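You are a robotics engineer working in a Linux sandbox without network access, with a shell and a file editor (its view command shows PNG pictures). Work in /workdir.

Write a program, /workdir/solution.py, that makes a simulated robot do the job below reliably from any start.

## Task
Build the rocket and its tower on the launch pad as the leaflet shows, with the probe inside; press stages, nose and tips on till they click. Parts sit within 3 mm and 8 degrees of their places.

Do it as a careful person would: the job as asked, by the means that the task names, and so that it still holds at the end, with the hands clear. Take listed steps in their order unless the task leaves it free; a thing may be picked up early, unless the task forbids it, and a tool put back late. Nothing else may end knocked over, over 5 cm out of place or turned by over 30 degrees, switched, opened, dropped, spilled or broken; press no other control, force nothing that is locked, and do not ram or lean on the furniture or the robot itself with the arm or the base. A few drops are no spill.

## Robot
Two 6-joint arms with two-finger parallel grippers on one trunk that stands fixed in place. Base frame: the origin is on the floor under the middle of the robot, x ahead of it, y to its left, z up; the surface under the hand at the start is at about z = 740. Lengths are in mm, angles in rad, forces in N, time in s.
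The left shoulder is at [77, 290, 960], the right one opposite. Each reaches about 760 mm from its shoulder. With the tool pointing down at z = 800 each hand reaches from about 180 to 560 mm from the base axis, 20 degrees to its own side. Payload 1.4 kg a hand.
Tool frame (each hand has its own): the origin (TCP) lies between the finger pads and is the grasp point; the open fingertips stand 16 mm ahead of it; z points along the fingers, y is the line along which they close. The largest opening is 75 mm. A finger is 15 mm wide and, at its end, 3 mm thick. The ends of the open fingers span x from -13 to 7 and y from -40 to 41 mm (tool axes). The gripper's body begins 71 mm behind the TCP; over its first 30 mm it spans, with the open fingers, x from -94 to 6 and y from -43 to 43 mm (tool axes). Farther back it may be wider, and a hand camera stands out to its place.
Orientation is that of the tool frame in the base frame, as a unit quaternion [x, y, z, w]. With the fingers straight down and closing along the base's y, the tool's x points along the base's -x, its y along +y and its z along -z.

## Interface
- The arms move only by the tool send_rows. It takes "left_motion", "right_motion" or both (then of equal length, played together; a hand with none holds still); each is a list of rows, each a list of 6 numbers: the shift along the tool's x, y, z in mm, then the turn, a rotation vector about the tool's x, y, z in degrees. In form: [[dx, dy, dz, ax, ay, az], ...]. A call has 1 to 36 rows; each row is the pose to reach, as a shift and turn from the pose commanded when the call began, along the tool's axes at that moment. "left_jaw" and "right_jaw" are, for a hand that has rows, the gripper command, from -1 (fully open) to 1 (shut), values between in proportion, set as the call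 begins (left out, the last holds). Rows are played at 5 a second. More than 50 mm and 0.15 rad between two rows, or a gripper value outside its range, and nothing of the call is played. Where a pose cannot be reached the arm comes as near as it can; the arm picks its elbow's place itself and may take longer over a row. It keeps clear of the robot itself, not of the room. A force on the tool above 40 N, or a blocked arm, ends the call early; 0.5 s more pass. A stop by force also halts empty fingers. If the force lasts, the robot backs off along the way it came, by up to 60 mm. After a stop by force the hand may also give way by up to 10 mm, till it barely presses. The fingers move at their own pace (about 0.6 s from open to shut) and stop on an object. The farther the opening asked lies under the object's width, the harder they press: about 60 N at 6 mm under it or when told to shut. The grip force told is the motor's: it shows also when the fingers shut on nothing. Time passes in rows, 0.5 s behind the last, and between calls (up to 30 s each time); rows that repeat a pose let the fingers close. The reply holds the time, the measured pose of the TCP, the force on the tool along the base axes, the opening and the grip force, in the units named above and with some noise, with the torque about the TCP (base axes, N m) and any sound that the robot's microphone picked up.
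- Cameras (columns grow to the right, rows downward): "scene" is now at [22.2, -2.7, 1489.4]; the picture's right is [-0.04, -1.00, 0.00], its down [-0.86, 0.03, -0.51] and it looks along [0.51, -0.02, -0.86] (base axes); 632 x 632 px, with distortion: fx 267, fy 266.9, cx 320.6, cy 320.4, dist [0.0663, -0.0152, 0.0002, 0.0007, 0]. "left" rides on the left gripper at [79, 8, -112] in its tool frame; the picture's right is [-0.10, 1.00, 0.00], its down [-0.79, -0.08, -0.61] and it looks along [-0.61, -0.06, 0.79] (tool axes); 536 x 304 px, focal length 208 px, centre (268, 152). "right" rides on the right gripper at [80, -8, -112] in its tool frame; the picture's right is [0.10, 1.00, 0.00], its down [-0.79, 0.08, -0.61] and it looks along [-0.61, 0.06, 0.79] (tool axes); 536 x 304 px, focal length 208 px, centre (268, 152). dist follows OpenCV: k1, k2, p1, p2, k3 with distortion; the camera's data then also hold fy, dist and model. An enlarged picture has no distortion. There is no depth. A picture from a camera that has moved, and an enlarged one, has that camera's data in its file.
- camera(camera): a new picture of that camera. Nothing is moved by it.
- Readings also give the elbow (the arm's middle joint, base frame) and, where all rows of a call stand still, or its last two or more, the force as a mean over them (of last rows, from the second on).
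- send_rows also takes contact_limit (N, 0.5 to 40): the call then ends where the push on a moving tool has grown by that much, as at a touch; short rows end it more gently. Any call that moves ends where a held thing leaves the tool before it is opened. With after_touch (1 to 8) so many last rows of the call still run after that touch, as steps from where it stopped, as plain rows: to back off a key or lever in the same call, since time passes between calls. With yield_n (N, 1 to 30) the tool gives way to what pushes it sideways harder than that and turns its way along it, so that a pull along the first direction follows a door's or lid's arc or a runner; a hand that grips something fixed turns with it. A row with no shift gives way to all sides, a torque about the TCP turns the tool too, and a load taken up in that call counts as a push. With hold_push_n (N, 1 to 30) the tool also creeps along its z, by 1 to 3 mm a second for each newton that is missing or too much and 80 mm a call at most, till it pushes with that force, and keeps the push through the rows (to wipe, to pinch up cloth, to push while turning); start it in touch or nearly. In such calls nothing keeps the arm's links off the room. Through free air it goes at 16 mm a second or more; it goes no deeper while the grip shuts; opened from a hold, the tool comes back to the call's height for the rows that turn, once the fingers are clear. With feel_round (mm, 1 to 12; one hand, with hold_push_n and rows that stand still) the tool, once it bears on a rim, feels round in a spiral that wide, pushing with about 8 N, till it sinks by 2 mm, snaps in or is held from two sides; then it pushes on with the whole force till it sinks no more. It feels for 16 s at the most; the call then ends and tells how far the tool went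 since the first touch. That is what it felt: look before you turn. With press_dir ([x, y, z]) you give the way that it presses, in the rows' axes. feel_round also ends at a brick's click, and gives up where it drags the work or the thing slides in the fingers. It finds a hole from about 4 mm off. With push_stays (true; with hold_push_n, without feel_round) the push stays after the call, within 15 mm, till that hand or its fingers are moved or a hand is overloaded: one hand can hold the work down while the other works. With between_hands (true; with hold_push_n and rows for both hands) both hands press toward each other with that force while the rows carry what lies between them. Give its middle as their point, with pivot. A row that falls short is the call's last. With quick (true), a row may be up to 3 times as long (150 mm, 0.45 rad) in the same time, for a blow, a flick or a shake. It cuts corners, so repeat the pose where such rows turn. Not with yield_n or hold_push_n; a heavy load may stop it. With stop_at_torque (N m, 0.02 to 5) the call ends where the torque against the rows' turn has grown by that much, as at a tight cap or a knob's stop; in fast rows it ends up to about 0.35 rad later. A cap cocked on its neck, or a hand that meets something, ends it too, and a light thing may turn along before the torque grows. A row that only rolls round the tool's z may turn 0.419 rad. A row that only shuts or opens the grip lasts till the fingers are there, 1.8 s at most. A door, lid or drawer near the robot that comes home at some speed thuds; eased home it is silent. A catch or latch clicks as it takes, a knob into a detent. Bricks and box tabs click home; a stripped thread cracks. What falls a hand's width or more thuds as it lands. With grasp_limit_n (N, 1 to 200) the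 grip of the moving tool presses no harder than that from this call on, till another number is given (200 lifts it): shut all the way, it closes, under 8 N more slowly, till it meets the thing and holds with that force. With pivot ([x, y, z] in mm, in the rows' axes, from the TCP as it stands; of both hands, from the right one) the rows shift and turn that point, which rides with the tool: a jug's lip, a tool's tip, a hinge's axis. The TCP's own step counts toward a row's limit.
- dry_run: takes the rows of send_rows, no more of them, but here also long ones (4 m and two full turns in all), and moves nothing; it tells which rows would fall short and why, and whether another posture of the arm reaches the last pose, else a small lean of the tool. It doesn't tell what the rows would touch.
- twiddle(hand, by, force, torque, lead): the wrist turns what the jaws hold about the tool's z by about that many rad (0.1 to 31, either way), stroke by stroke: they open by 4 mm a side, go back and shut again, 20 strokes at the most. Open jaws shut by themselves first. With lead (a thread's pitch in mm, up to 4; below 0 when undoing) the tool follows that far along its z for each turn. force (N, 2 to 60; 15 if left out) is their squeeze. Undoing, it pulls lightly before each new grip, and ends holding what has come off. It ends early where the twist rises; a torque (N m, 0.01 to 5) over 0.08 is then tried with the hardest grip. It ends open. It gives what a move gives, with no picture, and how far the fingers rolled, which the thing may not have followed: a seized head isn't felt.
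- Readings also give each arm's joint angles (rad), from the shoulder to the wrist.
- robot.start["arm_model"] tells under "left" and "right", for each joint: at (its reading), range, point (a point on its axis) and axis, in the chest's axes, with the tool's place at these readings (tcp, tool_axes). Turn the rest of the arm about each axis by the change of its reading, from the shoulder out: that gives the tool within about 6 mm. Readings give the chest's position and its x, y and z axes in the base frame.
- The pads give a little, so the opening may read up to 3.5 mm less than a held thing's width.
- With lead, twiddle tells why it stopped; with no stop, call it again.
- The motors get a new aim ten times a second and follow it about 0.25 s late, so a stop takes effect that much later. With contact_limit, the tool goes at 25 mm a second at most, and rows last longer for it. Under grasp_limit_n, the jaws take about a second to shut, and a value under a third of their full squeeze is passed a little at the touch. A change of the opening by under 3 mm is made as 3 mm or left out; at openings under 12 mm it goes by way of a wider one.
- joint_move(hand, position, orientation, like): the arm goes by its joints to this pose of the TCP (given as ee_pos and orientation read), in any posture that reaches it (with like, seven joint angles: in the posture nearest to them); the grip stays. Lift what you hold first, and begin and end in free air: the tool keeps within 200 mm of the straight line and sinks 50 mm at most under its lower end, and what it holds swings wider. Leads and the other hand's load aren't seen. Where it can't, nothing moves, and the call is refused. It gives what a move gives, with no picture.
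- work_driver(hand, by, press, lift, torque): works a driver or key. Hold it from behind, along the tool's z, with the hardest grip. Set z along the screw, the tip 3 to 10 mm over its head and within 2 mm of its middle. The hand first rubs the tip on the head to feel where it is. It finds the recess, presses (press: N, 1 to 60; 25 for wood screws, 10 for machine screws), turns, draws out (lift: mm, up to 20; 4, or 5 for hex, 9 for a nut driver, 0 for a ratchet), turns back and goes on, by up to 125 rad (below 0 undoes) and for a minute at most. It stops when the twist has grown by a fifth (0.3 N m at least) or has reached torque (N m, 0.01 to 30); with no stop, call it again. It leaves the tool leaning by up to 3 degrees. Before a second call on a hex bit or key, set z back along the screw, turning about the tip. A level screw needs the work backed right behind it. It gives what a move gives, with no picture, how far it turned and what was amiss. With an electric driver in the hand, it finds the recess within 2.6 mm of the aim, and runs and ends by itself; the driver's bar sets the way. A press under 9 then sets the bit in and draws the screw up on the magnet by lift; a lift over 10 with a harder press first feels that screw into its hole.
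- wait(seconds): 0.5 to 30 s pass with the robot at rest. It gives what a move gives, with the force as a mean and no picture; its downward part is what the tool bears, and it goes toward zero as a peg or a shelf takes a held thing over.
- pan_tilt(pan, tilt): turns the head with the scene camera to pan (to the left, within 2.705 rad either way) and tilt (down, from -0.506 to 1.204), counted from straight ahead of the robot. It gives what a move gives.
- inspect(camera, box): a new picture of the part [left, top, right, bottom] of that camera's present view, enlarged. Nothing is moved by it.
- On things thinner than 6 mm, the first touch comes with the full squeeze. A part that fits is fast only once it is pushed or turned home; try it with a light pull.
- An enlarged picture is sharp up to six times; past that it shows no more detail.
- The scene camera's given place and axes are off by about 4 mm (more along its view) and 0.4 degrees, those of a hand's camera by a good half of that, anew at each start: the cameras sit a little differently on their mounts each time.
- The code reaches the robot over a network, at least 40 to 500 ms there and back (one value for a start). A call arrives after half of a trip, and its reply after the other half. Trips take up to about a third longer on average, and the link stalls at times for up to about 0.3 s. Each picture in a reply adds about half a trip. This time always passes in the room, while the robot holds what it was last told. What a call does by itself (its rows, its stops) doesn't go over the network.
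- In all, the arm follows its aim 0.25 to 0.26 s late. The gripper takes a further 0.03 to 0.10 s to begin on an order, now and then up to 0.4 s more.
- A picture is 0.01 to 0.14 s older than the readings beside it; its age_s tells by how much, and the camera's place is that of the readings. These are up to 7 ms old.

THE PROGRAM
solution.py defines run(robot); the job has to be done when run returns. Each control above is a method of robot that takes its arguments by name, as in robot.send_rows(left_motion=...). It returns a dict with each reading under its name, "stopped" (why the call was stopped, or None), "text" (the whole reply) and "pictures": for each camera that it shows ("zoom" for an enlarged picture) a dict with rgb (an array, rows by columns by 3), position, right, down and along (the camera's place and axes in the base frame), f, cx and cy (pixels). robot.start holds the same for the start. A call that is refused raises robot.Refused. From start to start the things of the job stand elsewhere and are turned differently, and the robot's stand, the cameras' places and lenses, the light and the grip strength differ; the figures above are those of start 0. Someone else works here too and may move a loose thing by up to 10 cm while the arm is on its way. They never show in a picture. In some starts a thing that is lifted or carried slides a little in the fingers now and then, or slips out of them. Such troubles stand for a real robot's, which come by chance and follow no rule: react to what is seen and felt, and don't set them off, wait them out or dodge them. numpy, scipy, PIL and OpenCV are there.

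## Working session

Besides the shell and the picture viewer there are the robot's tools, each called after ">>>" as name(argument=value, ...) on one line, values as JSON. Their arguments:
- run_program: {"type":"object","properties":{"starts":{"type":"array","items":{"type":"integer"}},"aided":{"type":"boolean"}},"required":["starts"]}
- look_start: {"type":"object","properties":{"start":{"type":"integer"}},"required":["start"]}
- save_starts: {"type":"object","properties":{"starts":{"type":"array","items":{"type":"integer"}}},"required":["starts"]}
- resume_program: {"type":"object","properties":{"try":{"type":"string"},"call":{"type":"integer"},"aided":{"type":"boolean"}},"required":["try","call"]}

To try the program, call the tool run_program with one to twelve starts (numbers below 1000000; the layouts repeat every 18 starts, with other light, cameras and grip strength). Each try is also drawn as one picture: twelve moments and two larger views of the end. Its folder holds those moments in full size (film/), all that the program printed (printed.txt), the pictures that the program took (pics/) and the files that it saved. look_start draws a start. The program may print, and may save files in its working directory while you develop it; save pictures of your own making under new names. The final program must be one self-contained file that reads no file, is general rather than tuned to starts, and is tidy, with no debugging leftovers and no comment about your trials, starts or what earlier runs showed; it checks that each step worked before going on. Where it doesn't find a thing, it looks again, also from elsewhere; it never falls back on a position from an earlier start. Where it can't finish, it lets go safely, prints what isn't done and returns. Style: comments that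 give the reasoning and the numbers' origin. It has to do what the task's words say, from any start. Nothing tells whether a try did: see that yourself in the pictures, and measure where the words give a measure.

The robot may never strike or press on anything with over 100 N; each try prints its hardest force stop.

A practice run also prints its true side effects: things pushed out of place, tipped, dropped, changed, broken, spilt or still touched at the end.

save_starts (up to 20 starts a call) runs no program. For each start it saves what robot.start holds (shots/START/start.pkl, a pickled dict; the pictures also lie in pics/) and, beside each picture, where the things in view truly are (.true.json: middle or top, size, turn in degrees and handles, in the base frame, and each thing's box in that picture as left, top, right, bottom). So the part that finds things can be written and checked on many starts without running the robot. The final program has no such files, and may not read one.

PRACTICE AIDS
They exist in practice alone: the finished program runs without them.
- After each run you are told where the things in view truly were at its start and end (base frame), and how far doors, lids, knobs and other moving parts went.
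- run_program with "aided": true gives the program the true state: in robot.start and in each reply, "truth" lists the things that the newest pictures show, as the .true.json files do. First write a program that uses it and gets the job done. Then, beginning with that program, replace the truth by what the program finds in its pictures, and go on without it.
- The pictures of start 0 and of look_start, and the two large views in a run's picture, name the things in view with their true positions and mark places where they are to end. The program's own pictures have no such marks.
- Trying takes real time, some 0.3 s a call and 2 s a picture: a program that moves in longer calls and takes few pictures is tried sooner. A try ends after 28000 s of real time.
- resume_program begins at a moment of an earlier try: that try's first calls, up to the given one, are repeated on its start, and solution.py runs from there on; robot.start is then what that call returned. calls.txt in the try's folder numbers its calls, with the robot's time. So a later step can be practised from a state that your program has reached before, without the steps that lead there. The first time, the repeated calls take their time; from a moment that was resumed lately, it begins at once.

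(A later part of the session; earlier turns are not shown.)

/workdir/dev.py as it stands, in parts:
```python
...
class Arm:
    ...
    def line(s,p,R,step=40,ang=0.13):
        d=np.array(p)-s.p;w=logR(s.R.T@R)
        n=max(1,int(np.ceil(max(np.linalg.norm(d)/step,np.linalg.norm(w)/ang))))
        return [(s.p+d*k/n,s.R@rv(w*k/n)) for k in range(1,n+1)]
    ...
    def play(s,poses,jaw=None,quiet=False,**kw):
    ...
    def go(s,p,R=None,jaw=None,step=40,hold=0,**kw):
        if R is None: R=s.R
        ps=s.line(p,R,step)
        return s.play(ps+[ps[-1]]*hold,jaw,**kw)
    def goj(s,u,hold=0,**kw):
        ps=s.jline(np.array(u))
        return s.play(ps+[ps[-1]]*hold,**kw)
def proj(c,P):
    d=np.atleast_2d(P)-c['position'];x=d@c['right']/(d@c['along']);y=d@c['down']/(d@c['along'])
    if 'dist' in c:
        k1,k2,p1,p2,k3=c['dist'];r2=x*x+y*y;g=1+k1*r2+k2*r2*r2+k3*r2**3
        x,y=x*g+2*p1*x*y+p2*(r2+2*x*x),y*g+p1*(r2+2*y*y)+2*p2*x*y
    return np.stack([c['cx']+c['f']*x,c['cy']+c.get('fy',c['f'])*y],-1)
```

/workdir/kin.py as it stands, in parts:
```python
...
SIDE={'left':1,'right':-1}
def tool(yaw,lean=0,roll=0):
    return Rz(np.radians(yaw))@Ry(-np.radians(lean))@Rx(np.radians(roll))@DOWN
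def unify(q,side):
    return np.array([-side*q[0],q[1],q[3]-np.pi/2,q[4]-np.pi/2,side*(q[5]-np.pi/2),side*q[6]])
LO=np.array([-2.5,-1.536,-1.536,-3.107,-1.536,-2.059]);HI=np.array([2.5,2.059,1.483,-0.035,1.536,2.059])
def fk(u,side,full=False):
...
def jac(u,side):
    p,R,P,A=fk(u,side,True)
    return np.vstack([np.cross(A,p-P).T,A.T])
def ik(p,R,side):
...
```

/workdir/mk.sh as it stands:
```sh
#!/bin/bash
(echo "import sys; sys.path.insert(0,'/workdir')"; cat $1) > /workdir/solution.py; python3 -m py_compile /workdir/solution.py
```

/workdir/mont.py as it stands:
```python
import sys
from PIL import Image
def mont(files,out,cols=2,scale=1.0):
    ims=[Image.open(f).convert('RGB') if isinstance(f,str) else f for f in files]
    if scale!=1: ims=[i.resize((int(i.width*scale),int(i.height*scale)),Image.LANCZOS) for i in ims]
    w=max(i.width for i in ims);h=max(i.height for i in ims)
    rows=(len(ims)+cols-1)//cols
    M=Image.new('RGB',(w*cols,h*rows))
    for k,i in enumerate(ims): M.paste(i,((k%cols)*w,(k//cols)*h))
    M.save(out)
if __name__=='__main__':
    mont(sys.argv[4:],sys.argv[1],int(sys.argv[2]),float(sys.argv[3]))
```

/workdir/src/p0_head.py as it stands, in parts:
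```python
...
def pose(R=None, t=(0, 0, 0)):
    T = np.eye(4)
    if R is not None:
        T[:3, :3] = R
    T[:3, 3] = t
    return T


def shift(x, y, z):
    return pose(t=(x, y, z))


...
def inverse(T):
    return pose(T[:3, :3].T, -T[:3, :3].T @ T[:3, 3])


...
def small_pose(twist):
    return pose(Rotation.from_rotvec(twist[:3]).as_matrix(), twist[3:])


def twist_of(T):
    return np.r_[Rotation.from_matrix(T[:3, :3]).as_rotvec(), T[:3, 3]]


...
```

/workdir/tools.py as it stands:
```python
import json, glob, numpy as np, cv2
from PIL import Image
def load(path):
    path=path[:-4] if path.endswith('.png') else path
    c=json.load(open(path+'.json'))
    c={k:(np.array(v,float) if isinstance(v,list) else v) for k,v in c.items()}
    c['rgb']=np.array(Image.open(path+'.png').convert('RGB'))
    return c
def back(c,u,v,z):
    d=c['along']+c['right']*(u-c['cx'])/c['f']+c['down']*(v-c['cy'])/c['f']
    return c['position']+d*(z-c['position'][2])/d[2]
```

View /workdir/start0/pics/000_scene.png

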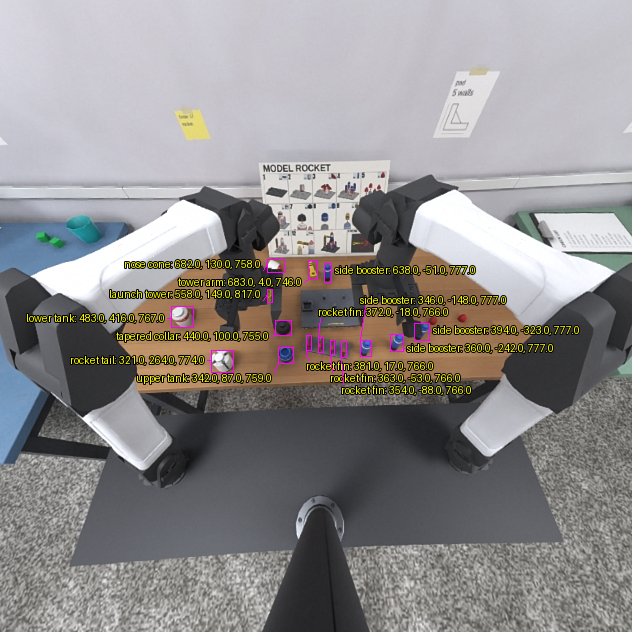

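```bash
cd /workdir && cat body.py t5.py t6.py && python3 -c "
import pickle
v=pickle.load(open('tmp/v1.pkl','rb'))
print(type(v),len(v))
for x in v:
    if isinstance(x,dict) and 'padx' in x: print({k:round(float(a),2) for k,a in x.items()})
c=pickle.load(open('tmp/cams0b.pkl','rb'))
print(len(c));print({k:(v if k!='r' else list(v.keys())) for k,v in c[0].items()})
"; ls runs/006_start0/pics | head -80 | tr '\n' ' '
```

```text
from dev import *
def run(robot):
    L=Arm(robot,'left');R=Arm(robot,'right')
    park=lambda A:A.goj([A.side*1.2,-0.15,0.1,-0.15,0,0],quiet=True)
    park(L);park(R)
    out={'truth':robot.camera(camera='scene')['truth'],'views':[],'tiles':[]}
    c=robot.camera(camera='scene')['pictures']['scene']
    for x in (380,620):
        for y in (-300,-30,250):
            u=proj(c,[x,y,760])[0];out['tiles'].append(robot.inspect(camera='scene',box=[int(u[0]-65),int(u[1]-65),int(u[0]+65),int(u[1]+65)])['pictures']['zoom'])
    rng=np.random.default_rng(1)
    def view(A,tag):
        p=robot.camera(camera=A.name)['pictures'][A.name]
        out['views'].append(dict(arm=A.name,tag=tag,pic=p,r={k:v for k,v in A.r.items() if k not in('pictures','truth')},cmd=ik(A.p,A.R,A.side)))
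    for A in (L,R):
        n=0
        while n<36:
            yaw=rng.uniform(-110,110)-A.side*25;lean=rng.uniform(-30,50);Rt=tool(yaw,lean,rng.uniform(-15,15))
            P=np.array([rng.uniform(400,560),rng.uniform(-120,120)+A.side*60,750])
            d=Rt@Ry(np.radians(15))@np.array([-0.61,0,0.79])
            if d[2]>-0.5: continue
            z=rng.uniform(950,1080)
            cam=P-d*(z-750)/-d[2];p=cam-Rt@[79.5,8*A.side,-112]
            u=ik(p,Rt,A.side)
            if u is None or p[2]<935 or cam[2]<940 or p[0]<200 or np.any(u<LO+.1) or np.any(u>HI-.06) or u[2]<-1.1: continue
            u0=ik(A.p,A.R,A.side)
            if min(fk(u0+(u-u0)*s,A.side)[0][2] for s in np.linspace(0,1,10))<925: continue
            n+=1
            A.goj(u,quiet=True)
            if n==2:
                for k in range(10): view(A,'settle')
            A.r=robot.wait(seconds=1.0);view(A,'pose')
            if n in(5,15):
                for j in range(6):
                    for s in (1,1,-1,-1,-1,-1,1,1):
                        u[j]+=s*0.02;A.play([fk(u,A.side)]*3,quiet=True);view(A,'step%d'%j)
        park(A)
    pickle.dump(out,open('cal.pkl','wb'))
from bundle import *
import bundle
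from kin import *
views,objs,D,sc=pickle.load(open('tmp/v1.pkl','rb'))
cal=pickle.load(open('runs/007_start0/cal.pkl','rb'))
sh={o[0]:build(o[0],D) for o in objs};bundle.build=lambda n,D:sh[n]
fixed=[[o[0],o[1],[0]*6] for o in objs]
out=[]
for V,v in zip(views,cal['views']):
    V['pic']=Picture(v['pic']);V['group']=0
    sd=solve([V],fixed,D,reaches=(4,3,2,2))[-6:]
    out.append(dict(arm=V['arm'],tag=V['tag'],u=V['u'],cmd=V['cmd'],given=V['pic'].given,cam=shift(-4.3,-1.1,0)@V['cam'],sd=sd,stat=V['stat'],r=V['r'],age=v['pic']['age_s']));V['pic']=None
pickle.dump(out,open('tmp/cams0.pkl','wb'))
from bundle import *
from kin import *
out=pickle.load(open('tmp/cams0.pkl','rb'))
for arm in SIDE:
    side=SIDE[arm];O=[o for o in out if o['arm']==arm]
    M=[inverse(pose(*fk(o['u'],side)[::-1]))@o['given'] for o in O if o['tag']!='settle']
    mount=M[0]@small_pose(np.mean([twist_of(inverse(M[0])@m) for m in M],0))
    print(arm,mount[:3,3],np.std([twist_of(inverse(mount)@m) for m in M],0)*[57,57,57,1,1,1])
    for k,o in enumerate(O):
        Tr=o['given']@inverse(mount);Tt=o['cam']@inverse(mount)
        o['ur']=ik(Tr[:3,3],Tr[:3,:3],side);ut=ik(Tt[:3,3],Tt[:3,:3],side)
        o['du']=ut-o['ur'] if ut is not None else np.zeros(6);o['dp']=Tt[:3,3]-Tr[:3,3]
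        if k<63 and arm=='left': print(o['tag'],'lag',(o['ur']-o['cmd'])/DEG,'du',o['du']/DEG,'dp',o['dp'])
    print('sd',np.median([o['sd'] for o in O],0)*[57,57,57,1,1,1])
pickle.dump(out,open('tmp/cams0b.pkl','wb'))
<class 'tuple'> 4
{'padx': 73.82, 'pady0': -73.82, 'pady1': 111.92, 'padh': 12.06, 'base': 1.5, 'pin': 33.31, 'pinr': 3.74, 'pinh': 30.01, 'peg': 5.86, 'pegh': 25.6, 'socky': 90.33, 'socko': 16.87, 'socki': 12.22, 'sockh': 24.8, 'nozr0': 18.78, 'nozr1': 18.0, 'nozh': 14.88, 'tailh': 59.47, 'stud': 12.63, 'slot0': 13.08, 'slot1': 20.46, 'slotw': 4.39, 'gap': 2.43, 'slotz': 14.84, 'lth': 46.12, 'b0': 29.89, 'b1': 34.73, 'b2': 37.04, 'b3': 42.08, 'lstud': 15.03, 'colh0': 8.1, 'colr': 19.96, 'colh': 21.74, 'cstud': 8.97, 'uth': 29.98, 'ub0': 19.12, 'ub1': 26.29, 'ustud': 16.58, 'cup': 11.12, 'cupz': 29.91, 'prh': 20.95, 'pb0': 11.41, 'pb1': 17.54, 'prc': 26.03, 'prn': 3.35, 'prd': 7.02, 'prz': 29.5, 'bor0': 10.61, 'bor1': 11.56, 'bnz': 18.72, 'bb0': 53.46, 'bb1': 59.9, 'bh': 66.06, 'bstud': 7.48, 'tr0': 11.72, 'tz0': 9.9, 'tr1': 9.38, 'tz1': 16.91, 'tr2': 6.22, 'tz2': 21.86, 'th': 29.17, 'nz0': 21.45, 'nr1': 19.09, 'nz1': 26.81, 'nr2': 16.49, 'nz2': 34.42, 'nr3': 10.0, 'nz3': 47.56, 'nr4': 2.94, 'nz4': 56.69, 'barx': 5.85, 'fin1': 11.09, 'finz': 13.28, 'fint': 2.07, 'finh': 38.9, 'rx0': -25.3, 'rx1': 26.44, 'ry': 72.17, 'rh': 6.14, 'railx0': -11.43, 'railx1': 22.51, 'raili': 2.72, 'railo': 6.41, 'railh': 15.86, 'tb': 10.83, 'tt0': 134.77, 'tt1': 139.96, 'tp': 5.02, 'tpost': 0.53, 'ah': 11.12, 'ab': 6.98, 'abh': 11.21, 'ahole': 5.3, 'as0': 39.61, 'asw': 4.98, 'asp': 10.1}
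284
{'arm': 'left', 'tag': 'pose', 'u': array([-0.396     , -0.695     ,  0.66520367, -0.55479633, -0.22679633,
       -0.258     ]), 'cmd': array([-0.41041637, -0.70289493,  0.68301804, -0.57490581, -0.23303797,
       -0.26415505]), 'given': array([[ 7.28560619e-01,  1.84045850e-01,  6.59792808e-01,
         1.35400000e+02],
       [ 6.84747891e-01, -2.20833566e-01, -6.94516279e-01,
         2.95800000e+02],
       [ 1.78815596e-02,  9.57788944e-01, -2.86915647e-01,
         1.05190000e+03],
       [ 0.00000000e+00,  0.00000000e+00,  0.00000000e+00,
         1.00000000e+00]]), 'cam': array([[ 7.27305406e-01,  2.10072293e-01,  6.53373154e-01,
         1.32295248e+02],
       [ 6.86212660e-01, -2.06230603e-01, -6.97553671e-01,
         3.00071884e+02],
       [-1.17911599e-02,  9.55687486e-01, -2.94146899e-01,
         1.05390077e+03],
       [ 0.00000000e+00,  0.00000000e+00,  0.00000000e+00,
         1.00000000e+00]]), 'sd': array([0.00254431, 0.00215699, 0.00179787, 1.27774204, 1.43089538,
       0.80338189]), 'stat': (1138, np.float64(0.8), np.float64(0.46)), 'r': ['stopped', 'text', 'clock', 'left_ee_pos', 'left_orientation', 'left_contact_force', 'left_mean force', 'left_moment', 'left_gripper_width', 'left_finger_force', 'left_joint angles', 'left_elbow', 'right_ee_pos', 'right_orientation', 'right_contact_force', 'right_mean force', 'right_moment', 'right_gripper_width', 'right_finger_force', 'right_joint angles', 'right_elbow', 'chest position', 'chest axes', 'head pan, tilt'], 'age': 0.046, 'ur': array([-0.39814296, -0.69297914,  0.66370523, -0.55436209, -0.22519147,
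       -0.25726274]), 'du': array([ 0.04253903,  0.00018843, -0.00966843,  0.03426647, -0.04185638,
       -0.0220057 ]), 'dp': array([-4.11783263,  3.78210232,  1.00309055])}
000_left.json 000_left.png 000_right.json 000_right.png 000_scene.json 000_scene.png 004_scene.json 004_scene.png 005_zoom.json 005_zoom.png 006_zoom.json 006_zoom.png 007_zoom.json 007_zoom.png 008_zoom.json 008_zoom.png 009_zoom.json 009_zoom.png 010_zoom.json 010_zoom.png 011_zoom.json 011_zoom.png 012_zoom.json 012_zoom.png 017_left.json 017_left.png 018_zoom.json 018_zoom.png 022_left.json 022_left.png 023_zoom.json 023_zoom.png 028_left.json 028_left.png 029_zoom.json 029_zoom.png 034_left.json 034_left.png 035_zoom.json 035_zoom.png 040_left.json 040_left.png 041_zoom.json 041_zoom.png 045_left.json 045_left.png 046_zoom.json 046_zoom.png 055_right.json 055_right.png 056_zoom.json 056_zoom.png 061_right.json 061_right.png 062_zoom.json 062_zoom.png 066_right.json 066_right.png 067_zoom.json 067_zoom.png 
```

```bash
cd /workdir && P=runs/006_start0/pics && python3 mont.py tmp/a.png 3 1 $P/018_zoom.png $P/023_zoom.png $P/029_zoom.png $P/035_zoom.png $P/041_zoom.png $P/046_zoom.png $P/056_zoom.png $P/062_zoom.png $P/067_zoom.png $P/017_left.png $P/034_left.png $P/055_right.png && python3 -c "
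import json
print(json.load(open('$P/017_left.json')));print(json.load(open('$P/018_zoom.json')))
print(json.dumps(json.load(open('shots/0/pics/000_scene.true.json')))[:1500])"
```

```text
{'position': [273.9, 263.4, 895.7], 'right': [0.106, 0.9943, 0.009], 'down': [0.6654, -0.0777, 0.7424], 'along': [0.7389, -0.0727, -0.6698], 'f': 208.3, 'cx': 268.0, 'cy': 152.0, 'age_s': 0.036}
{'position': [274.5, 263.3, 895.2], 'right': [0.1059, 0.9943, 0.0086], 'down': [0.6629, -0.0771, 0.7447], 'along': [0.7411, -0.0731, -0.6673], 'f': 652.7, 'cx': 239.8, 'cy': 445.0, 'age_s': 0.036}
{"time_s": 0.0, "things": [{"name": "rocket tail", "centre": [321.0, 264.0, 774.0], "size": [48.0, 48.0, 68.0], "yaw": -50.0, "tilt": 0, "foot_top_z": [740.0, 808.0], "box": [211, 350, 233, 372]}, {"name": "rocket fin", "centre": [381.0, 17.0, 766.0], "size": [46.0, 8.0, 40.0], "yaw": -15.0, "tilt": 0, "foot_top_z": [746.0, 785.0], "box": [306, 335, 311, 350]}, {"name": "rocket fin", "centre": [372.0, -18.0, 766.0], "size": [46.0, 8.0, 40.0], "yaw": -15.0, "tilt": 0, "foot_top_z": [746.0, 785.0], "box": [318, 337, 323, 352]}, {"name": "rocket fin", "centre": [363.0, -53.0, 766.0], "size": [46.0, 8.0, 40.0], "yaw": -15.0, "tilt": 0, "foot_top_z": [746.0, 785.0], "box": [330, 340, 334, 354]}, {"name": "rocket fin", "centre": [354.0, -88.0, 766.0], "size": [46.0, 8.0, 40.0], "yaw": -15.0, "tilt": 0, "foot_top_z": [746.0, 785.0], "box": [341, 341, 346, 357]}, {"name": "space probe", "centre": [571.0, 192.0, 755.0], "size": [22.0, 22.0, 31.0], "yaw": 36.0, "tilt": 0, "foot_top_z": [740.0, 771.0]}, {"name": "side booster", "centre": [638.0, -51.0, 777.0], "size": [24.0, 24.0, 74.0], "yaw": 109.0, "tilt": 0, "foot_top_z": [740.0, 814.0], "box": [324, 263, 331, 282]}, {"name": "side booster", "centre": [394.0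, -323.0, 777.0], "size": [24.0, 24.0, 74.0], "yaw": -126.0, "tilt": 0, "foot_top_z": [740.0, 814.0], "box": [414, 323, 429, 340]}, {"name": "side booster", "centre": [360.0, -242.0, 777.0], "size": [24.0, 24.0, 74.0], "yaw": 161.0, "tilt": 0, "foot_top_z": [740.0, 814.0], "box":
```

```bash
cd /workdir && cat > t7.py <<'E'
from bundle import *
from kin import *
from scipy.optimize import least_squares
out=pickle.load(open('tmp/cams0b.pkl','rb'))
for arm in SIDE:
    side=SIDE[arm];O=[o for o in out if o['arm']==arm and o['tag']!='settle']
    # torque vs lag
    T=[];L=[]
    for o in O:
        r=o['r'];J=jac(o['ur'],side);F=np.array(r.get(arm+'_mean force',r[arm+'_contact_force']),float);M=np.array(r[arm+'_moment'])
        T.append(J[:3].T@F/1000+J[3:].T@M);L.append(o['ur']-o['cmd'])
    T=np.array(T);L=np.array(L)
    for j in range(6):
        A=np.c_[L[:,j],np.ones(len(L))];x=np.linalg.lstsq(A,T[:,j],rcond=None)[0]
        print(arm,j,'K Nm/rad',x,'res',(T[:,j]-A@x).std().round(3),'tau range',T[:,j].min().round(2),T[:,j].max().round(2))
E
python3 t7.py
```

```text
left 0 K Nm/rad [22.47  0.02] res 0.162 tau range -0.63 0.6
left 1 K Nm/rad [-10.22  -0.15] res 0.388 tau range -0.77 1.03
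left 2 K Nm/rad [55.12  0.12] res 0.589 tau range -1.43 1.97
left 3 K Nm/rad [-18.72  -0.01] res 0.629 tau range -1.2 1.62
left 4 K Nm/rad [ 0.79 -0.03] res 0.073 tau range -0.18 0.21
left 5 K Nm/rad [2.96 0.01] res 0.095 tau range -0.31 0.27
right 0 K Nm/rad [15.97  0.01] res 0.172 tau range -0.49 0.64
right 1 K Nm/rad [-11.95   0.15] res 0.477 tau range -0.78 1.16
right 2 K Nm/rad [42.91  0.48] res 0.737 tau range -1.5 1.78
right 3 K Nm/rad [-16.55   0.33] res 0.712 tau range -1.2 1.76
right 4 K Nm/rad [-0.74 -0.03] res 0.065 tau range -0.2 0.21
right 5 K Nm/rad [4.29 0.05] res 0.12 tau range -0.26 0.33
```

View /workdir/tmp/a.png

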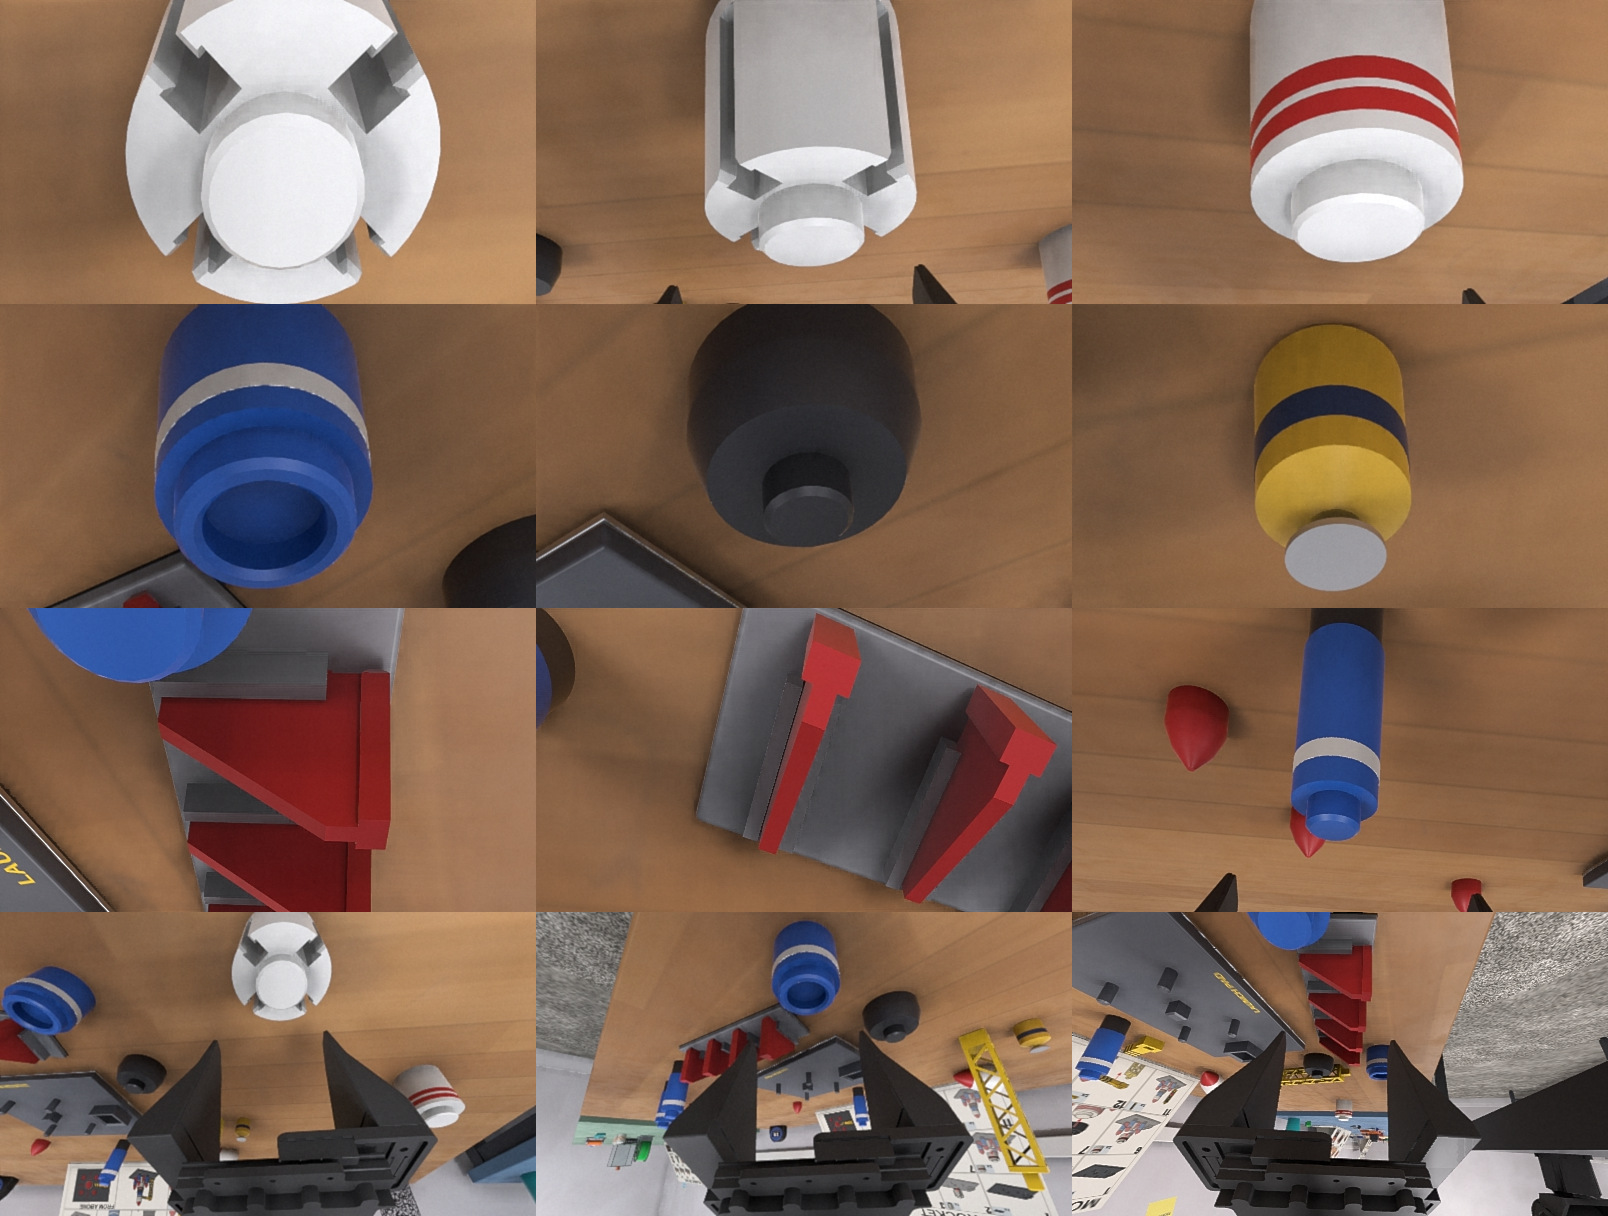

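```bash
cd /workdir && cat > t8.py <<'E'
from bundle import *
from kin import *
from scipy.optimize import least_squares
out=pickle.load(open('tmp/cams0b.pkl','rb'))
def grav(u,side):
    p,R,P,A=fk(u,side,True)
    pts=[((P[1]+P[2])/2,1.47,2),((P[2]+P[3])/2,0.98,3),((P[3]+P[4])/2,0.47,4),(P[4],0.4,5),(p+R@[-40,0,-100],0.75,6)]
    return np.array([sum(np.cross(c-P[j],[0,0,-9.81*m])@A[j] for c,m,n in pts if n>j) for j in range(6)])/1000
for arm in SIDE:
    side=SIDE[arm];O=[o for o in out if o['arm']==arm and o['tag']!='settle']
    M=[inverse(pose(*fk(o['u'],side)[::-1]))@o['given'] for o in O]
    mount=M[0]@small_pose(np.mean([twist_of(inverse(M[0])@m) for m in M],0))
    G=np.array([grav(o['ur'],side) for o in O]);Lg=np.array([o['ur']-o['cmd'] for o in O])
    print(arm,'grav range',G.min(0),G.max(0))
    S=np.clip(-(Lg-np.array([0,.5,.25,.3,0,0])*DEG)/(0.3*DEG),-1,1)
    W=np.array([1 if o['tag']=='pose' else .25 for o in O])
    def res(x,mode,raw=False):
        R=[]
        for o,g,s,w in zip(O,G,S,W):
            du=x[:6]*DEG
            if 'c' in mode: du=du+x[6:12]*DEG*g
            if 'b' in mode: du=du+x[12:18]*DEG*s
            if 'g' in mode: du=du+x[30:36]*DEG*o['ur']
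            if 's' in mode: du=du+x[36:42]*DEG*np.sin(o['ur'])+x[42:48]*DEG*np.cos(o['ur'])
            T=pose(*fk(o['ur']+du,side)[::-1])@mount
            if 'm' in mode: T=T@small_pose(x[18:24]*[DEG,DEG,DEG,1,1,1])
            if 'w' in mode: T=shift(60,300*side,960)@small_pose(x[24:30]*[DEG,DEG,DEG,1,1,1])@shift(-60,-300*side,-960)@T
            e=twist_of(inverse(T)@o['cam'])
            R.append(e/[DEG,DEG,DEG,1,1,1] if raw else w*e/[.15*DEG,.15*DEG,.15*DEG,.8,.8,.8])
        return np.array(R) if raw else np.r_[np.ravel(R),x/np.r_[[3]*6,[1]*6,[.5]*6,[.4]*3,[3]*3,[.3]*3,[3]*3,[2]*18]]
    for mode in('','m','mb','mbc','mbcw','mbcwg','mbcws'):
        x=least_squares(res,np.zeros(48),args=(mode,),loss='soft_l1').x
        r=res(x,mode,True)[W==1]
        print(mode,'rms',r.std(0))
        if len(mode)>3: print(x.reshape(-1,6)[np.abs(x.reshape(-1,6)).max(1)>0])
E
python3 t8.py
```

```text
left grav range [ 0.   -0.04  5.14 -0.08 -0.14 -0.01] [ 0.   11.05  5.84  0.81  0.26  0.01]
 rms [0.17 0.14 0.14 1.08 1.19 1.02]
m rms [0.16 0.13 0.13 0.99 1.37 0.78]
mb rms [0.15 0.14 0.08 0.89 1.34 0.65]
mbc rms [0.13 0.13 0.08 0.92 1.17 0.66]
mbcw rms [0.08 0.08 0.06 0.41 0.53 0.47]
[[ 0.47  0.34  0.07  0.97 -1.86  0.46]
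 [-0.    0.04 -0.01  0.48  1.2   0.1 ]
 [-0.16 -0.05  0.02 -0.02 -0.05 -0.08]
 [-0.13  0.05  0.09 -1.48  0.06 -0.84]
 [ 0.11 -0.75  0.01  3.52  3.85  0.5 ]]
mbcwg rms [0.08 0.08 0.06 0.41 0.53 0.47]
[[ 0.45  0.29  0.09  0.97 -1.88  0.46]
 [-0.    0.06 -0.01  0.5   0.3   0.03]
 [-0.16 -0.05  0.02 -0.02 -0.05 -0.06]
 [-0.15  0.05  0.1  -1.48  0.03 -0.84]
 [ 0.1  -0.79  0.    3.48  3.9   0.62]
 [-0.05 -0.14  0.03  0.06 -0.48 -0.04]]
mbcws rms [0.07 0.07 0.06 0.39 0.52 0.47]
[[ 0.91 -0.27  0.38  0.08 -2.42  0.52]
 [-0.    0.13 -0.03  0.52  0.25  0.04]
 [-0.16 -0.05  0.01 -0.02 -0.05 -0.05]
 [-0.14  0.06  0.1  -1.5   0.16 -0.88]
 [ 0.09 -0.78  0.01  3.42  3.97  0.78]
 [ 0.   -0.    0.   -0.    0.   -0.  ]
 [ 0.11 -0.69  0.02 -0.29 -0.58 -0.04]
 [-0.46  0.22 -0.14  0.75  0.57 -0.09]]
right grav range [ 0.    2.58  5.12 -0.07 -0.26 -0.01] [ 0.   12.04  5.95  0.73  0.19  0.01]
 rms [0.25 0.19 0.15 1.21 1.22 1.46]
m rms [0.15 0.16 0.14 0.9  1.23 0.87]
mb rms [0.14 0.14 0.1  0.88 1.07 0.88]
mbc rms [0.12 0.12 0.09 0.97 0.84 0.87]
mbcw rms [0.05 0.08 0.05 0.3  0.4  0.32]
[[-0.34  0.16  0.41 -1.24  1.   -0.09]
 [ 0.    0.04  0.03  0.41  1.18  0.05]
 [-0.16 -0.04 -0.   -0.02 -0.08 -0.05]
 [-0.32 -0.07 -0.12  1.47  0.35 -2.49]
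 [-0.1  -0.67 -0.   -2.92 -1.58  2.02]]
mbcwg rms [0.05 0.08 0.05 0.3  0.37 0.31]
[[-0.37  0.48  0.1  -1.15  0.99 -0.08]
 [-0.   -0.01  0.08  0.48  0.54  0.13]
 [-0.17 -0.05 -0.01 -0.03 -0.07 -0.07]
 [-0.33 -0.07 -0.12  1.46  0.09 -2.06]
 [-0.09 -0.67 -0.   -3.06 -1.64  2.36]
 [ 0.06  0.49  0.08  0.16 -0.27  0.03]]
mbcws rms [0.05 0.08 0.05 0.3  0.38 0.31]
[[-0.38  0.27  0.27 -1.7   1.34 -0.11]
 [ 0.    0.06  0.05  0.49  0.47  0.11]
 [-0.17 -0.05 -0.01 -0.03 -0.08 -0.06]
 [-0.33 -0.08 -0.12  1.46  0.2  -2.2 ]
 [-0.09 -0.63 -0.   -3.11 -1.68  2.21]
 [ 0.    0.    0.    0.    0.    0.  ]
 [ 0.07 -0.14  0.12 -0.04 -0.31  0.04]
 [ 0.03 -0.22  0.02  0.53 -0.38  0.05]]
```

```bash
cd /workdir && python3 - <<'E'
import pickle,numpy as np
from kin import *
from scipy.spatial.transform import Rotation as Rot
np.set_printoptions(precision=2,suppress=True,linewidth=170)
for s in range(0,18,3):
    st=pickle.load(open(f'shots/{s}/start.pkl','rb'))
    o=[]
    for a in SIDE:
        c=st['pictures'][a];R=Rot.from_quat(st[a+'_orientation']).as_matrix()
        o+=[R.T@(c['position']-np.array(st[a+'_ee_pos'])),R.T@c['along'],round(c['f'],1),c['cx']]
    print(s,st['chest position'],st['pictures']['scene']['position'],*o)
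print(st.keys()); print(st['text'][:1500])
out=pickle.load(open('tmp/cams0b.pkl','rb'))
O=[o for o in out if o['arm']=='left' and o['tag'].startswith('step')]
for k in range(0,48,8):
    j=int(O[k]['tag'][-1]);print(j,np.degrees([o['ur'][j]-o['cmd'][j] for o in O[k:k+8]]),np.degrees([o['ur'][j]-o['cmd'][j] for o in O[48+k:48+k+8]]))
E
cat > body.py <<'E'
from dev import *
def run(robot):
    L=Arm(robot,'left');R=Arm(robot,'right')
    park=lambda A:A.goj([A.side*1.2,-0.15,0.1,-0.15,0,0],quiet=True)
    park(R)
    out={'shape':[],'press':[],'steps':[]}
    c=robot.camera(camera='scene')['pictures']['scene']
    strip=lambda r:{k:v for k,v in r.items() if k not in('pictures','truth')}
    for jaw in(-1,0.6):
      for p,Rt in(([480,60,1130],tool(-80,0,45)),([480,60,1130],tool(0,45)),([470,60,1100],tool(-45,30,30)),([500,60,1200],tool(-20,110)),([400,60,1050],tool(-90,60,20))):
        u=ik(p,Rt,1)
        if u is None or np.any(u<LO) or np.any(u>HI): print('no',p,u);continue
        L.goj(u,hold=3,jaw=jaw,quiet=True)
        q=proj(c,np.array(p)+Rt@[-10,0,-90])[0]
        z=robot.inspect(camera='scene',box=[int(q[0]-90),int(q[1]-90),int(q[0]+90),int(q[1]+90)])['pictures']['zoom']
        out['shape'].append(dict(pic=z,r=strip(L.r),cmd=u,hand=robot.camera(camera='left')['pictures']['left']))
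    # friction steps
    for p,Rt in(([500,100,960],tool(-30,30)),([330,300,900],tool(40,10))):
        u=ik(p,Rt,1);L.goj(u,hold=3,jaw=1,quiet=True)
        for amp in (0.004,0.012):
          for s in [1]*8+[-1]*12+[1]*12+[-1]*8 if amp<0.01 else [1]*4+[-1]*6+[1]*6+[-1]*4:
            u=u+s*amp*np.array([.6,1,1,1,1,1]);L.play([fk(u,1)]*2,quiet=True);out['steps'].append(dict(cmd=u.copy(),r=strip(L.r),amp=amp))
        for k in range(5):
            r=robot.wait(seconds=2);out['steps'].append(dict(cmd=u.copy(),r=strip(r),amp=0))
    # press on the table
    for p,Rt in(([420,400,790],tool(20,20)),([420,400,790],tool(80,20))):
        L.goj(ik(np.array(p)+[0,0,120],Rt,1),quiet=True)
        L.go(p,Rt,hold=2,quiet=True);L.go(np.array(p)-[0,0,30],Rt,step=5,hold=2,quiet=True)
        L.go(np.array(p)-[0,0,42],Rt,step=5,hold=2)
        u0=L.u();J=jac(u0,1);K=np.array([80,80,80,40,10,10.])
        for F in ([0,0,-5],[0,0,-10],[0,0,-15],[0,0,-20],[4,0,-20],[0,4,-20],[-4,0,-20],[0,-4,-20],[0,0,-25],[0,0,-15],[0,0,-5]):
            u=u0+J[:3].T@F/1000/K
            L.goj(u,hold=4);out['press'].append(dict(cmd=u.copy(),r=strip(L.r),F=F))
        L.go(np.array(p)+[0,0,120],Rt,quiet=True)
    pickle.dump(out,open('exp.pkl','wb'))
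E
./mk.sh body.py
```

```text
0 [-0.0, -0.2, 959.8] [  22.2   -2.7 1489.4] [  79.55    7.06 -111.7 ] [-0.61 -0.06  0.79] 208.3 268.0 [  79.35   -7.03 -112.41] [-0.61  0.06  0.79] 208.3 268.0
3 [0.1, -0.1, 960.0] [  22.6   -1.8 1489.9] [  79.93    8.05 -111.48] [-0.61 -0.06  0.79] 208.3 268.0 [  79.49   -8.17 -112.39] [-0.61  0.06  0.79] 208.3 268.0
6 [0.3, -0.1, 959.8] [  24.5   -0.9 1492. ] [  79.33    8.33 -111.63] [-0.61 -0.06  0.79] 208.3 268.0 [  79.81   -7.96 -112.13] [-0.61  0.06  0.79] 208.3 268.0
9 [-0.1, -0.0, 959.9] [  28.     0.4 1496. ] [  79.78    8.28 -111.75] [-0.61 -0.06  0.79] 208.3 268.0 [  79.16   -8.31 -112.4 ] [-0.61  0.06  0.79] 208.3 268.0
12 [-0.0, 0.2, 959.9] [  26.2   -2.9 1494. ] [  79.4     7.51 -111.87] [-0.61 -0.06  0.79] 208.3 268.0 [  79.56   -7.16 -112.38] [-0.61  0.06  0.79] 208.3 268.0
15 [-0.0, -0.0, 960.1] [  23.8    5.9 1491.4] [  79.06    7.64 -111.41] [-0.61 -0.06  0.79] 208.3 268.0 [  79.71   -7.73 -112.27] [-0.61  0.06  0.79] 208.3 268.0
dict_keys(['stopped', 'text', 'clock', 'left_ee_pos', 'left_orientation', 'left_contact_force', 'left_moment', 'left_gripper_width', 'left_finger_force', 'left_joint angles', 'left_elbow', 'right_ee_pos', 'right_orientation', 'right_contact_force', 'right_moment', 'right_gripper_width', 'right_finger_force', 'right_joint angles', 'right_elbow', 'chest position', 'chest axes', 'head pan, tilt', 'pictures', 'arm_model'])
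clock: 0.0
left_ee_pos: [303.0, 138.2, 957.7]
left_orientation: [0.005, 1.0, -0.003, 0.001]
left_contact_force: [0.8, -0.1, 0.0]
left_moment: [0.02, 0.0, -0.01]
left_gripper_width: 75.0
left_finger_force: 0.1
left_joint angles: [0.513, 0.218, 0.0, 1.672, 1.248, 1.567, 0.503]
left_elbow: [126.9, 262.0, 1218.0]
right_ee_pos: [307.7, -123.6, 957.6]
right_orientation: [-0.005, 1.0, 0.007, -0.001]
right_contact_force: [-0.2, 1.1, 0.2]
right_moment: [0.01, -0.02, 0.02]
right_gripper_width: 75.0
right_finger_force: 0.1
right_joint angles: [0.538, 0.262, 0.0, 1.618, 1.257, 1.559, 0.527]
right_elbow: [135.9, -255.0, 1214.9]
chest position: [-0.0, -0.0, 960.1]
chest axes: [[1.0, -0.0002, 0.0], [0.0002, 1.0, 0.0], [0.0, 0.0, 1.0]]
head pan, tilt: [0.086, 1.004]
0 [-0.62 -0.42  0.36  0.51  0.52  0.52 -0.26 -0.14] [-0.41 -0.49  0.3   0.23  0.42  0.35 -0.35 -0.32]
1 [-0.96 -0.96  0.16  1.28  2.02  1.87  0.77 -0.31] [-0.07 -1.13 -0.04  0.99  1.05  1.23  0.11 -1.  ]
2 [-1.19 -0.74  0.37  1.26  1.46  0.67 -0.47 -0.71] [-0.48 -1.11  0.01  0.46  1.02  1.19  0.05 -0.68]
3 [-0.23 -0.34  0.72  0.89  0.94  0.96 -0.2  -0.3 ] [-0.79 -0.64  0.48  0.81  1.1   1.27  0.15 -0.7 ]
4 [-0.65 -0.66  0.39  1.02  0.65  0.73 -0.36 -0.7 ] [-0.64 -0.66  0.35  0.69  0.51  0.9  -0.17 -0.58]
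5 [-0.61 -0.64  0.24  0.84  0.61  0.59 -0.46 -0.63] [-0.55 -0.57  0.41  0.44  0.4   0.6  -0.46 -0.62]
```

>>> run_program(starts=[0], aided=true)

```text
start 0: the program ran to its end; ended at 238 s after 196 calls; force stops 0; side effects: none; picture: runs/008_start0/film.png
truly, at the start (base frame, mm): rocket tail middle [321.0, 264.0, 774.0], turned -50.0 degrees; rocket fin middle [381.0, 17.0, 766.0], turned -15.0 degrees; rocket fin middle [372.0, -18.0, 766.0], turned -15.0 degrees; rocket fin middle [363.0, -53.0, 766.0], turned -15.0 degrees; rocket fin middle [354.0, -88.0, 766.0], turned -15.0 degrees; space probe middle [571.0, 192.0, 755.0], turned 36.0 degrees; side booster middle [638.0, -51.0, 777.0], turned 109.0 degrees; side booster middle [394.0, -323.0, 777.0], turned -126.0 degrees; side booster middle [360.0, -242.0, 777.0], turned 161.0 degrees; side booster middle [346.0, -148.0, 777.0], turned -145.0 degrees; launch tower middle [558.0, 149.0, 817.0], turned -85.0 degrees; tower arm middle [683.0, 4.0, 746.0], turned 11.0 degrees; lower tank middle [483.0, 416.0, 767.0], turned 57.0 degrees; tapered collar middle [440.0, 100.0, 755.0], turned -103.0 degrees; upper tank middle [342.0, 87.0, 759.0], turned -152.0 degrees; nose cone middle [682.0, 130.0, 758.0], turned -60.0 degrees
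truly, at the end (base frame, mm): rocket tail middle [321.0, 264.0, 774.0], turned -50.0 degrees; rocket fin middle [381.0, 17.0, 766.0], turned -15.0 degrees; rocket fin middle [372.0, -18.0, 766.0], turned -15.0 degrees; rocket fin middle [363.0, -53.0, 766.0], turned -15.0 degrees; rocket fin middle [354.0, -88.0, 766.0], turned -15.0 degrees; space probe middle [571.0, 192.0, 755.0], turned 36.0 degrees; side booster middle [638.0, -51.0, 777.0], turned 109.0 degrees; side booster middle [394.0, -323.0, 777.0], turned -126.0 degrees; side booster middle [360.0, -242.0, 777.0], turned 161.0 degrees; side booster middle [346.0, -148.0, 777.0], turned -145.0 degrees; launch tower middle [558.0, 149.0, 817.0], turned -85.0 degrees; tower arm middle [683.0, 4.0, 746.0], turned 11.0 degrees; lower tank middle [483.0, 416.0, 767.0], turned 57.0 degrees; tapered collar middle [440.0, 100.0, 755.0], turned -103.0 degrees; upper tank middle [342.0, 87.0, 759.0], turned -152.0 degrees; nose cone middle [682.0, 130.0, 758.0], turned -60.0 degrees
.55 -0.14] F [0.2, 0.5, 13.2] w 0.0 46.5 None []
left t 198.7 cmd [377.6  385.96 718.44] err [45.5  12.14 37.36] [ 2.62 -8.81 -0.  ] F [0.5, 1.4, 18.9] w 0.0 46.3 None []
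left t 200.3 cmd [395.47 385.67 725.01] err [28.53 10.83 31.49] [ 2.66 -5.73 -0.  ] F [-1.9, -0.1, 16.4] w 0.0 45.7 None []
left t 201.8 cmd [377.11 403.91 720.58] err [45.29 -3.81 35.62] [-0.85 -9.04 -0.89] F [0.5, -1.7, 18.3] w 0.0 46.0 None []
left t 203.4 cmd [359.58 386.03 712.8 ] err [60.72 11.37 41.8 ] [  2.47 -11.7   -0.18] F [1.5, -0.1, 21.3] w 0.0 46.3 None []
left t 205.0 cmd [377.4  367.99 717.12] err [46.2  27.21 38.68] [ 6.05 -9.09  0.84] F [0.1, 3.8, 19.6] w 0.0 45.6 None []
left t 206.6 cmd [365.09 382.46 709.79] err [57.31 15.04 45.51] [  3.21 -11.33  -0.12] F [-0.5, -1.0, 22.0] w 0.0 45.9 None []
left t 208.2 cmd [389.84 389.39 727.67] err [33.26  8.41 28.93] [ 2.03 -6.88 -0.11] F [-1.0, 0.1, 14.6] w 0.0 46.7 None []
left t 209.7 cmd [413.45 396.   747.84] err [10.75  2.1  10.36] [ 0.73 -2.55 -0.03] F [-1.5, -0.8, 3.7] w 0.0 46.3 None []
left t 218.8 cmd [420. 400. 748.] err [ 5.1  1.4 10.1] [-0.37 -0.86 -0.37] F [0.1, 1.5, 2.4] w 0.0 46.2 None []
left t 220.3 cmd [414.85 397.7  747.65] err [ 9.45  3.4  10.15] [ 0.7  -1.91  0.17] F [-0.2, 0.1, 3.5] w 0.0 46.0 None []
left t 221.9 cmd [404.43 394.09 737.56] err [19.47  6.81 19.54] [ 1.55 -3.94  0.23] F [1.0, 1.0, 8.4] w 0.0 45.7 None []
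left t 223.5 cmd [393.72 390.4  727.96] err [29.78 10.2  28.34] [ 2.34 -5.85  0.13] F [0.0, 1.2, 14.2] w 0.0 46.3 None []
left t 225.1 cmd [382.73 386.65 718.85] err [40.77 13.85 36.85] [ 3.04 -7.86  0.17] F [0.5, 0.4, 19.0] w 0.0 45.8 None []
left t 226.6 cmd [401.17 386.   724.68] err [22.63 14.   31.22] [ 3.23 -4.52 -0.29] F [-3.0, 1.1, 16.0] w 0.0 45.7 None []
left t 228.2 cmd [382.09 404.49 721.17] err [40.21 -0.59 34.63] [-0.22 -8.06 -0.55] F [-0.5, -2.1, 17.6] w 0.0 45.2 None []
left t 229.8 cmd [364.2  387.1  714.02] err [55.7  13.7  40.18] [  3.02 -10.82   0.81] F [0.7, -0.1, 20.0] w 0.0 46.5 None []
left t 231.3 cmd [382.81 368.79 717.33] err [40.69 29.91 38.37] [ 6.62 -7.84  1.23] F [0.5, 4.7, 19.9] w 0.0 46.0 None []
left t 232.9 cmd [371.48 382.84 710.24] err [48.92 16.76 43.66] [ 3.84 -9.64  0.23] F [0.9, 0.9, 24.4] w 0.0 45.8 None []
left t 234.5 cmd [393.72 390.4  727.96] err [29.68 10.5  28.54] [ 2.4  -6.12  0.25] F [1.2, -0.5, 13.9] w 0.0 45.7 None []
left t 236.1 cmd [414.85 397.7  747.65] err [ 9.35  3.4  10.05] [ 0.91 -2.17  0.13] F [-0.5, 0.0, 6.8] w 0.0 45.8 None []
```

```bash
cd /workdir && cat > t9.py <<'E'
from dev import *
import matplotlib; matplotlib.use('Agg'); import matplotlib.pyplot as plt
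e=pickle.load(open('runs/008_start0/exp.pkl','rb'))
S=e['steps'];C=np.degrees([s['cmd'] for s in S]);U=np.degrees([unify(s['r']['left_joint angles'],1) for s in S])
n=len(S)//2
f,ax=plt.subplots(4,3,figsize=(16,11))
for h in(0,1):
  for j in range(6):
    a=ax.flat[h*6+j];a.plot(C[h*n:h*n+n,j]-C[h*n,j],'.-');a.plot(U[h*n:h*n+n,j]-C[h*n,j],'.-');a.grid()
plt.tight_layout();plt.savefig('tmp/a.png',dpi=90)
P=e['press'];T=[];L=[]
for p in P:
    r=p['r'];u=unify(r['left_joint angles'],1);J=jac(u,1);T.append(J[:3].T@r['left_mean force']/1000+J[3:].T@r['left_moment']);L.append(u-p['cmd'])
T=np.array(T);L=np.array(L)
for j in range(6): print(j,np.polyfit(L[:,j],T[:,j],1),T[:,j].std())
E
python3 t9.py; python3 - <<'E'
import pickle,sys
sys.path.insert(0,'/workdir')
from mont import mont
from PIL import Image
e=pickle.load(open('/workdir/runs/008_start0/exp.pkl','rb'))
print(len(e['shape']))
import numpy as np
ims=[Image.fromarray((255*(np.asarray(s['pic']['rgb'])/255.)**0.6).astype('u1')) for s in e['shape'][:6]]
mont(ims,'/workdir/tmp/b.png',3)
E
```

```text
10Traceback (most recent call last):
  File "/workdir/t9.py", line 2, in <module>
    import matplotlib; matplotlib.use('Agg'); import matplotlib.pyplot as plt
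    ^^^^^^^^^^^^^^^^^
ModuleNotFoundError: No module named 'matplotlib'
```

```bash
cd /workdir && cat > plot.py <<'E'
import numpy as np,cv2
from PIL import Image
from mont import mont
COL=[(0,0,220),(220,60,0),(0,150,0),(150,0,150),(0,0,0),(0,160,160)]
def plot(ys,title='',w=520,h=240,xs=None,lines=True):
    im=np.full((h,w,3),255,'u1');lo=min(np.min(y) for y in ys);hi=max(np.max(y) for y in ys)+1e-9
    if xs is None: xs=[np.arange(len(y)) for y in ys]
    x0=min(np.min(x) for x in xs);x1=max(np.max(x) for x in xs)
    st=10**np.floor(np.log10((hi-lo)/2));st*=(5 if (hi-lo)/st>14 else 2 if (hi-lo)/st>7 else 1)
    Y=lambda v:h-8-(v-lo)/(hi-lo)*(h-16)
    for v in np.arange(np.ceil(lo/st),hi/st)*st:
        cv2.line(im,(0,int(Y(v))),(w,int(Y(v))),(220,220,220));cv2.putText(im,'%g'%round(v,4),(0,int(Y(v))),0,.35,(0,0,0))
    for x,y,c in zip(xs,ys,COL):
        p=np.c_[30+(np.array(x)-x0)/(x1-x0)*(w-35),Y(np.array(y))].astype(int)
        if lines: cv2.polylines(im,[p],False,c,1,cv2.LINE_AA)
        for q in p: cv2.circle(im,tuple(map(int,q)),1,c,-1)
    cv2.putText(im,title+' x %.3g..%.3g'%(x0,x1),(40,12),0,.45,(0,0,0));return Image.fromarray(im)
E
cat > t9.py <<'E'
from dev import *
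from plot import *
e=pickle.load(open('runs/008_start0/exp.pkl','rb'))
S=e['steps'];C=np.degrees([s['cmd'] for s in S]);U=np.degrees([unify(s['r']['left_joint angles'],1) for s in S])
n=len(S)//2
mont([plot([C[h*n:h*n+n,j]-C[h*n,j],U[h*n:h*n+n,j]-C[h*n,j]],'J%d'%(j+1)) for h in(0,1) for j in range(6)],'tmp/a.png',3)
P=e['press'];T=[];L=[]
for p in P:
    r=p['r'];u=unify(r['left_joint angles'],1);J=jac(u,1);T.append(J[:3].T@r['left_mean force']/1000+J[3:].T@r['left_moment']);L.append(u-p['cmd'])
T=np.array(T);L=np.array(L)
for j in range(6): print(j,np.polyfit(L[:,j],T[:,j],1),T[:,j].std())
print(np.diff([s['r']['clock'] for s in S])[:10])
E
python3 t9.py
```

```text
0 [70.94  0.23] 0.4976701694464603
1 [80.55  0.34] 2.199588355093023
2 [73.15 -0.42] 1.2948090536990784
3 [17.7  -0.09] 0.302698092452827
4 [9.5  0.06] 0.26439071697235556
5 [ 7.03 -0.02] 0.05708781107265962
[0.9 1.  1.  1.  1.  0.9 1.  1.  1.  0.9]
```

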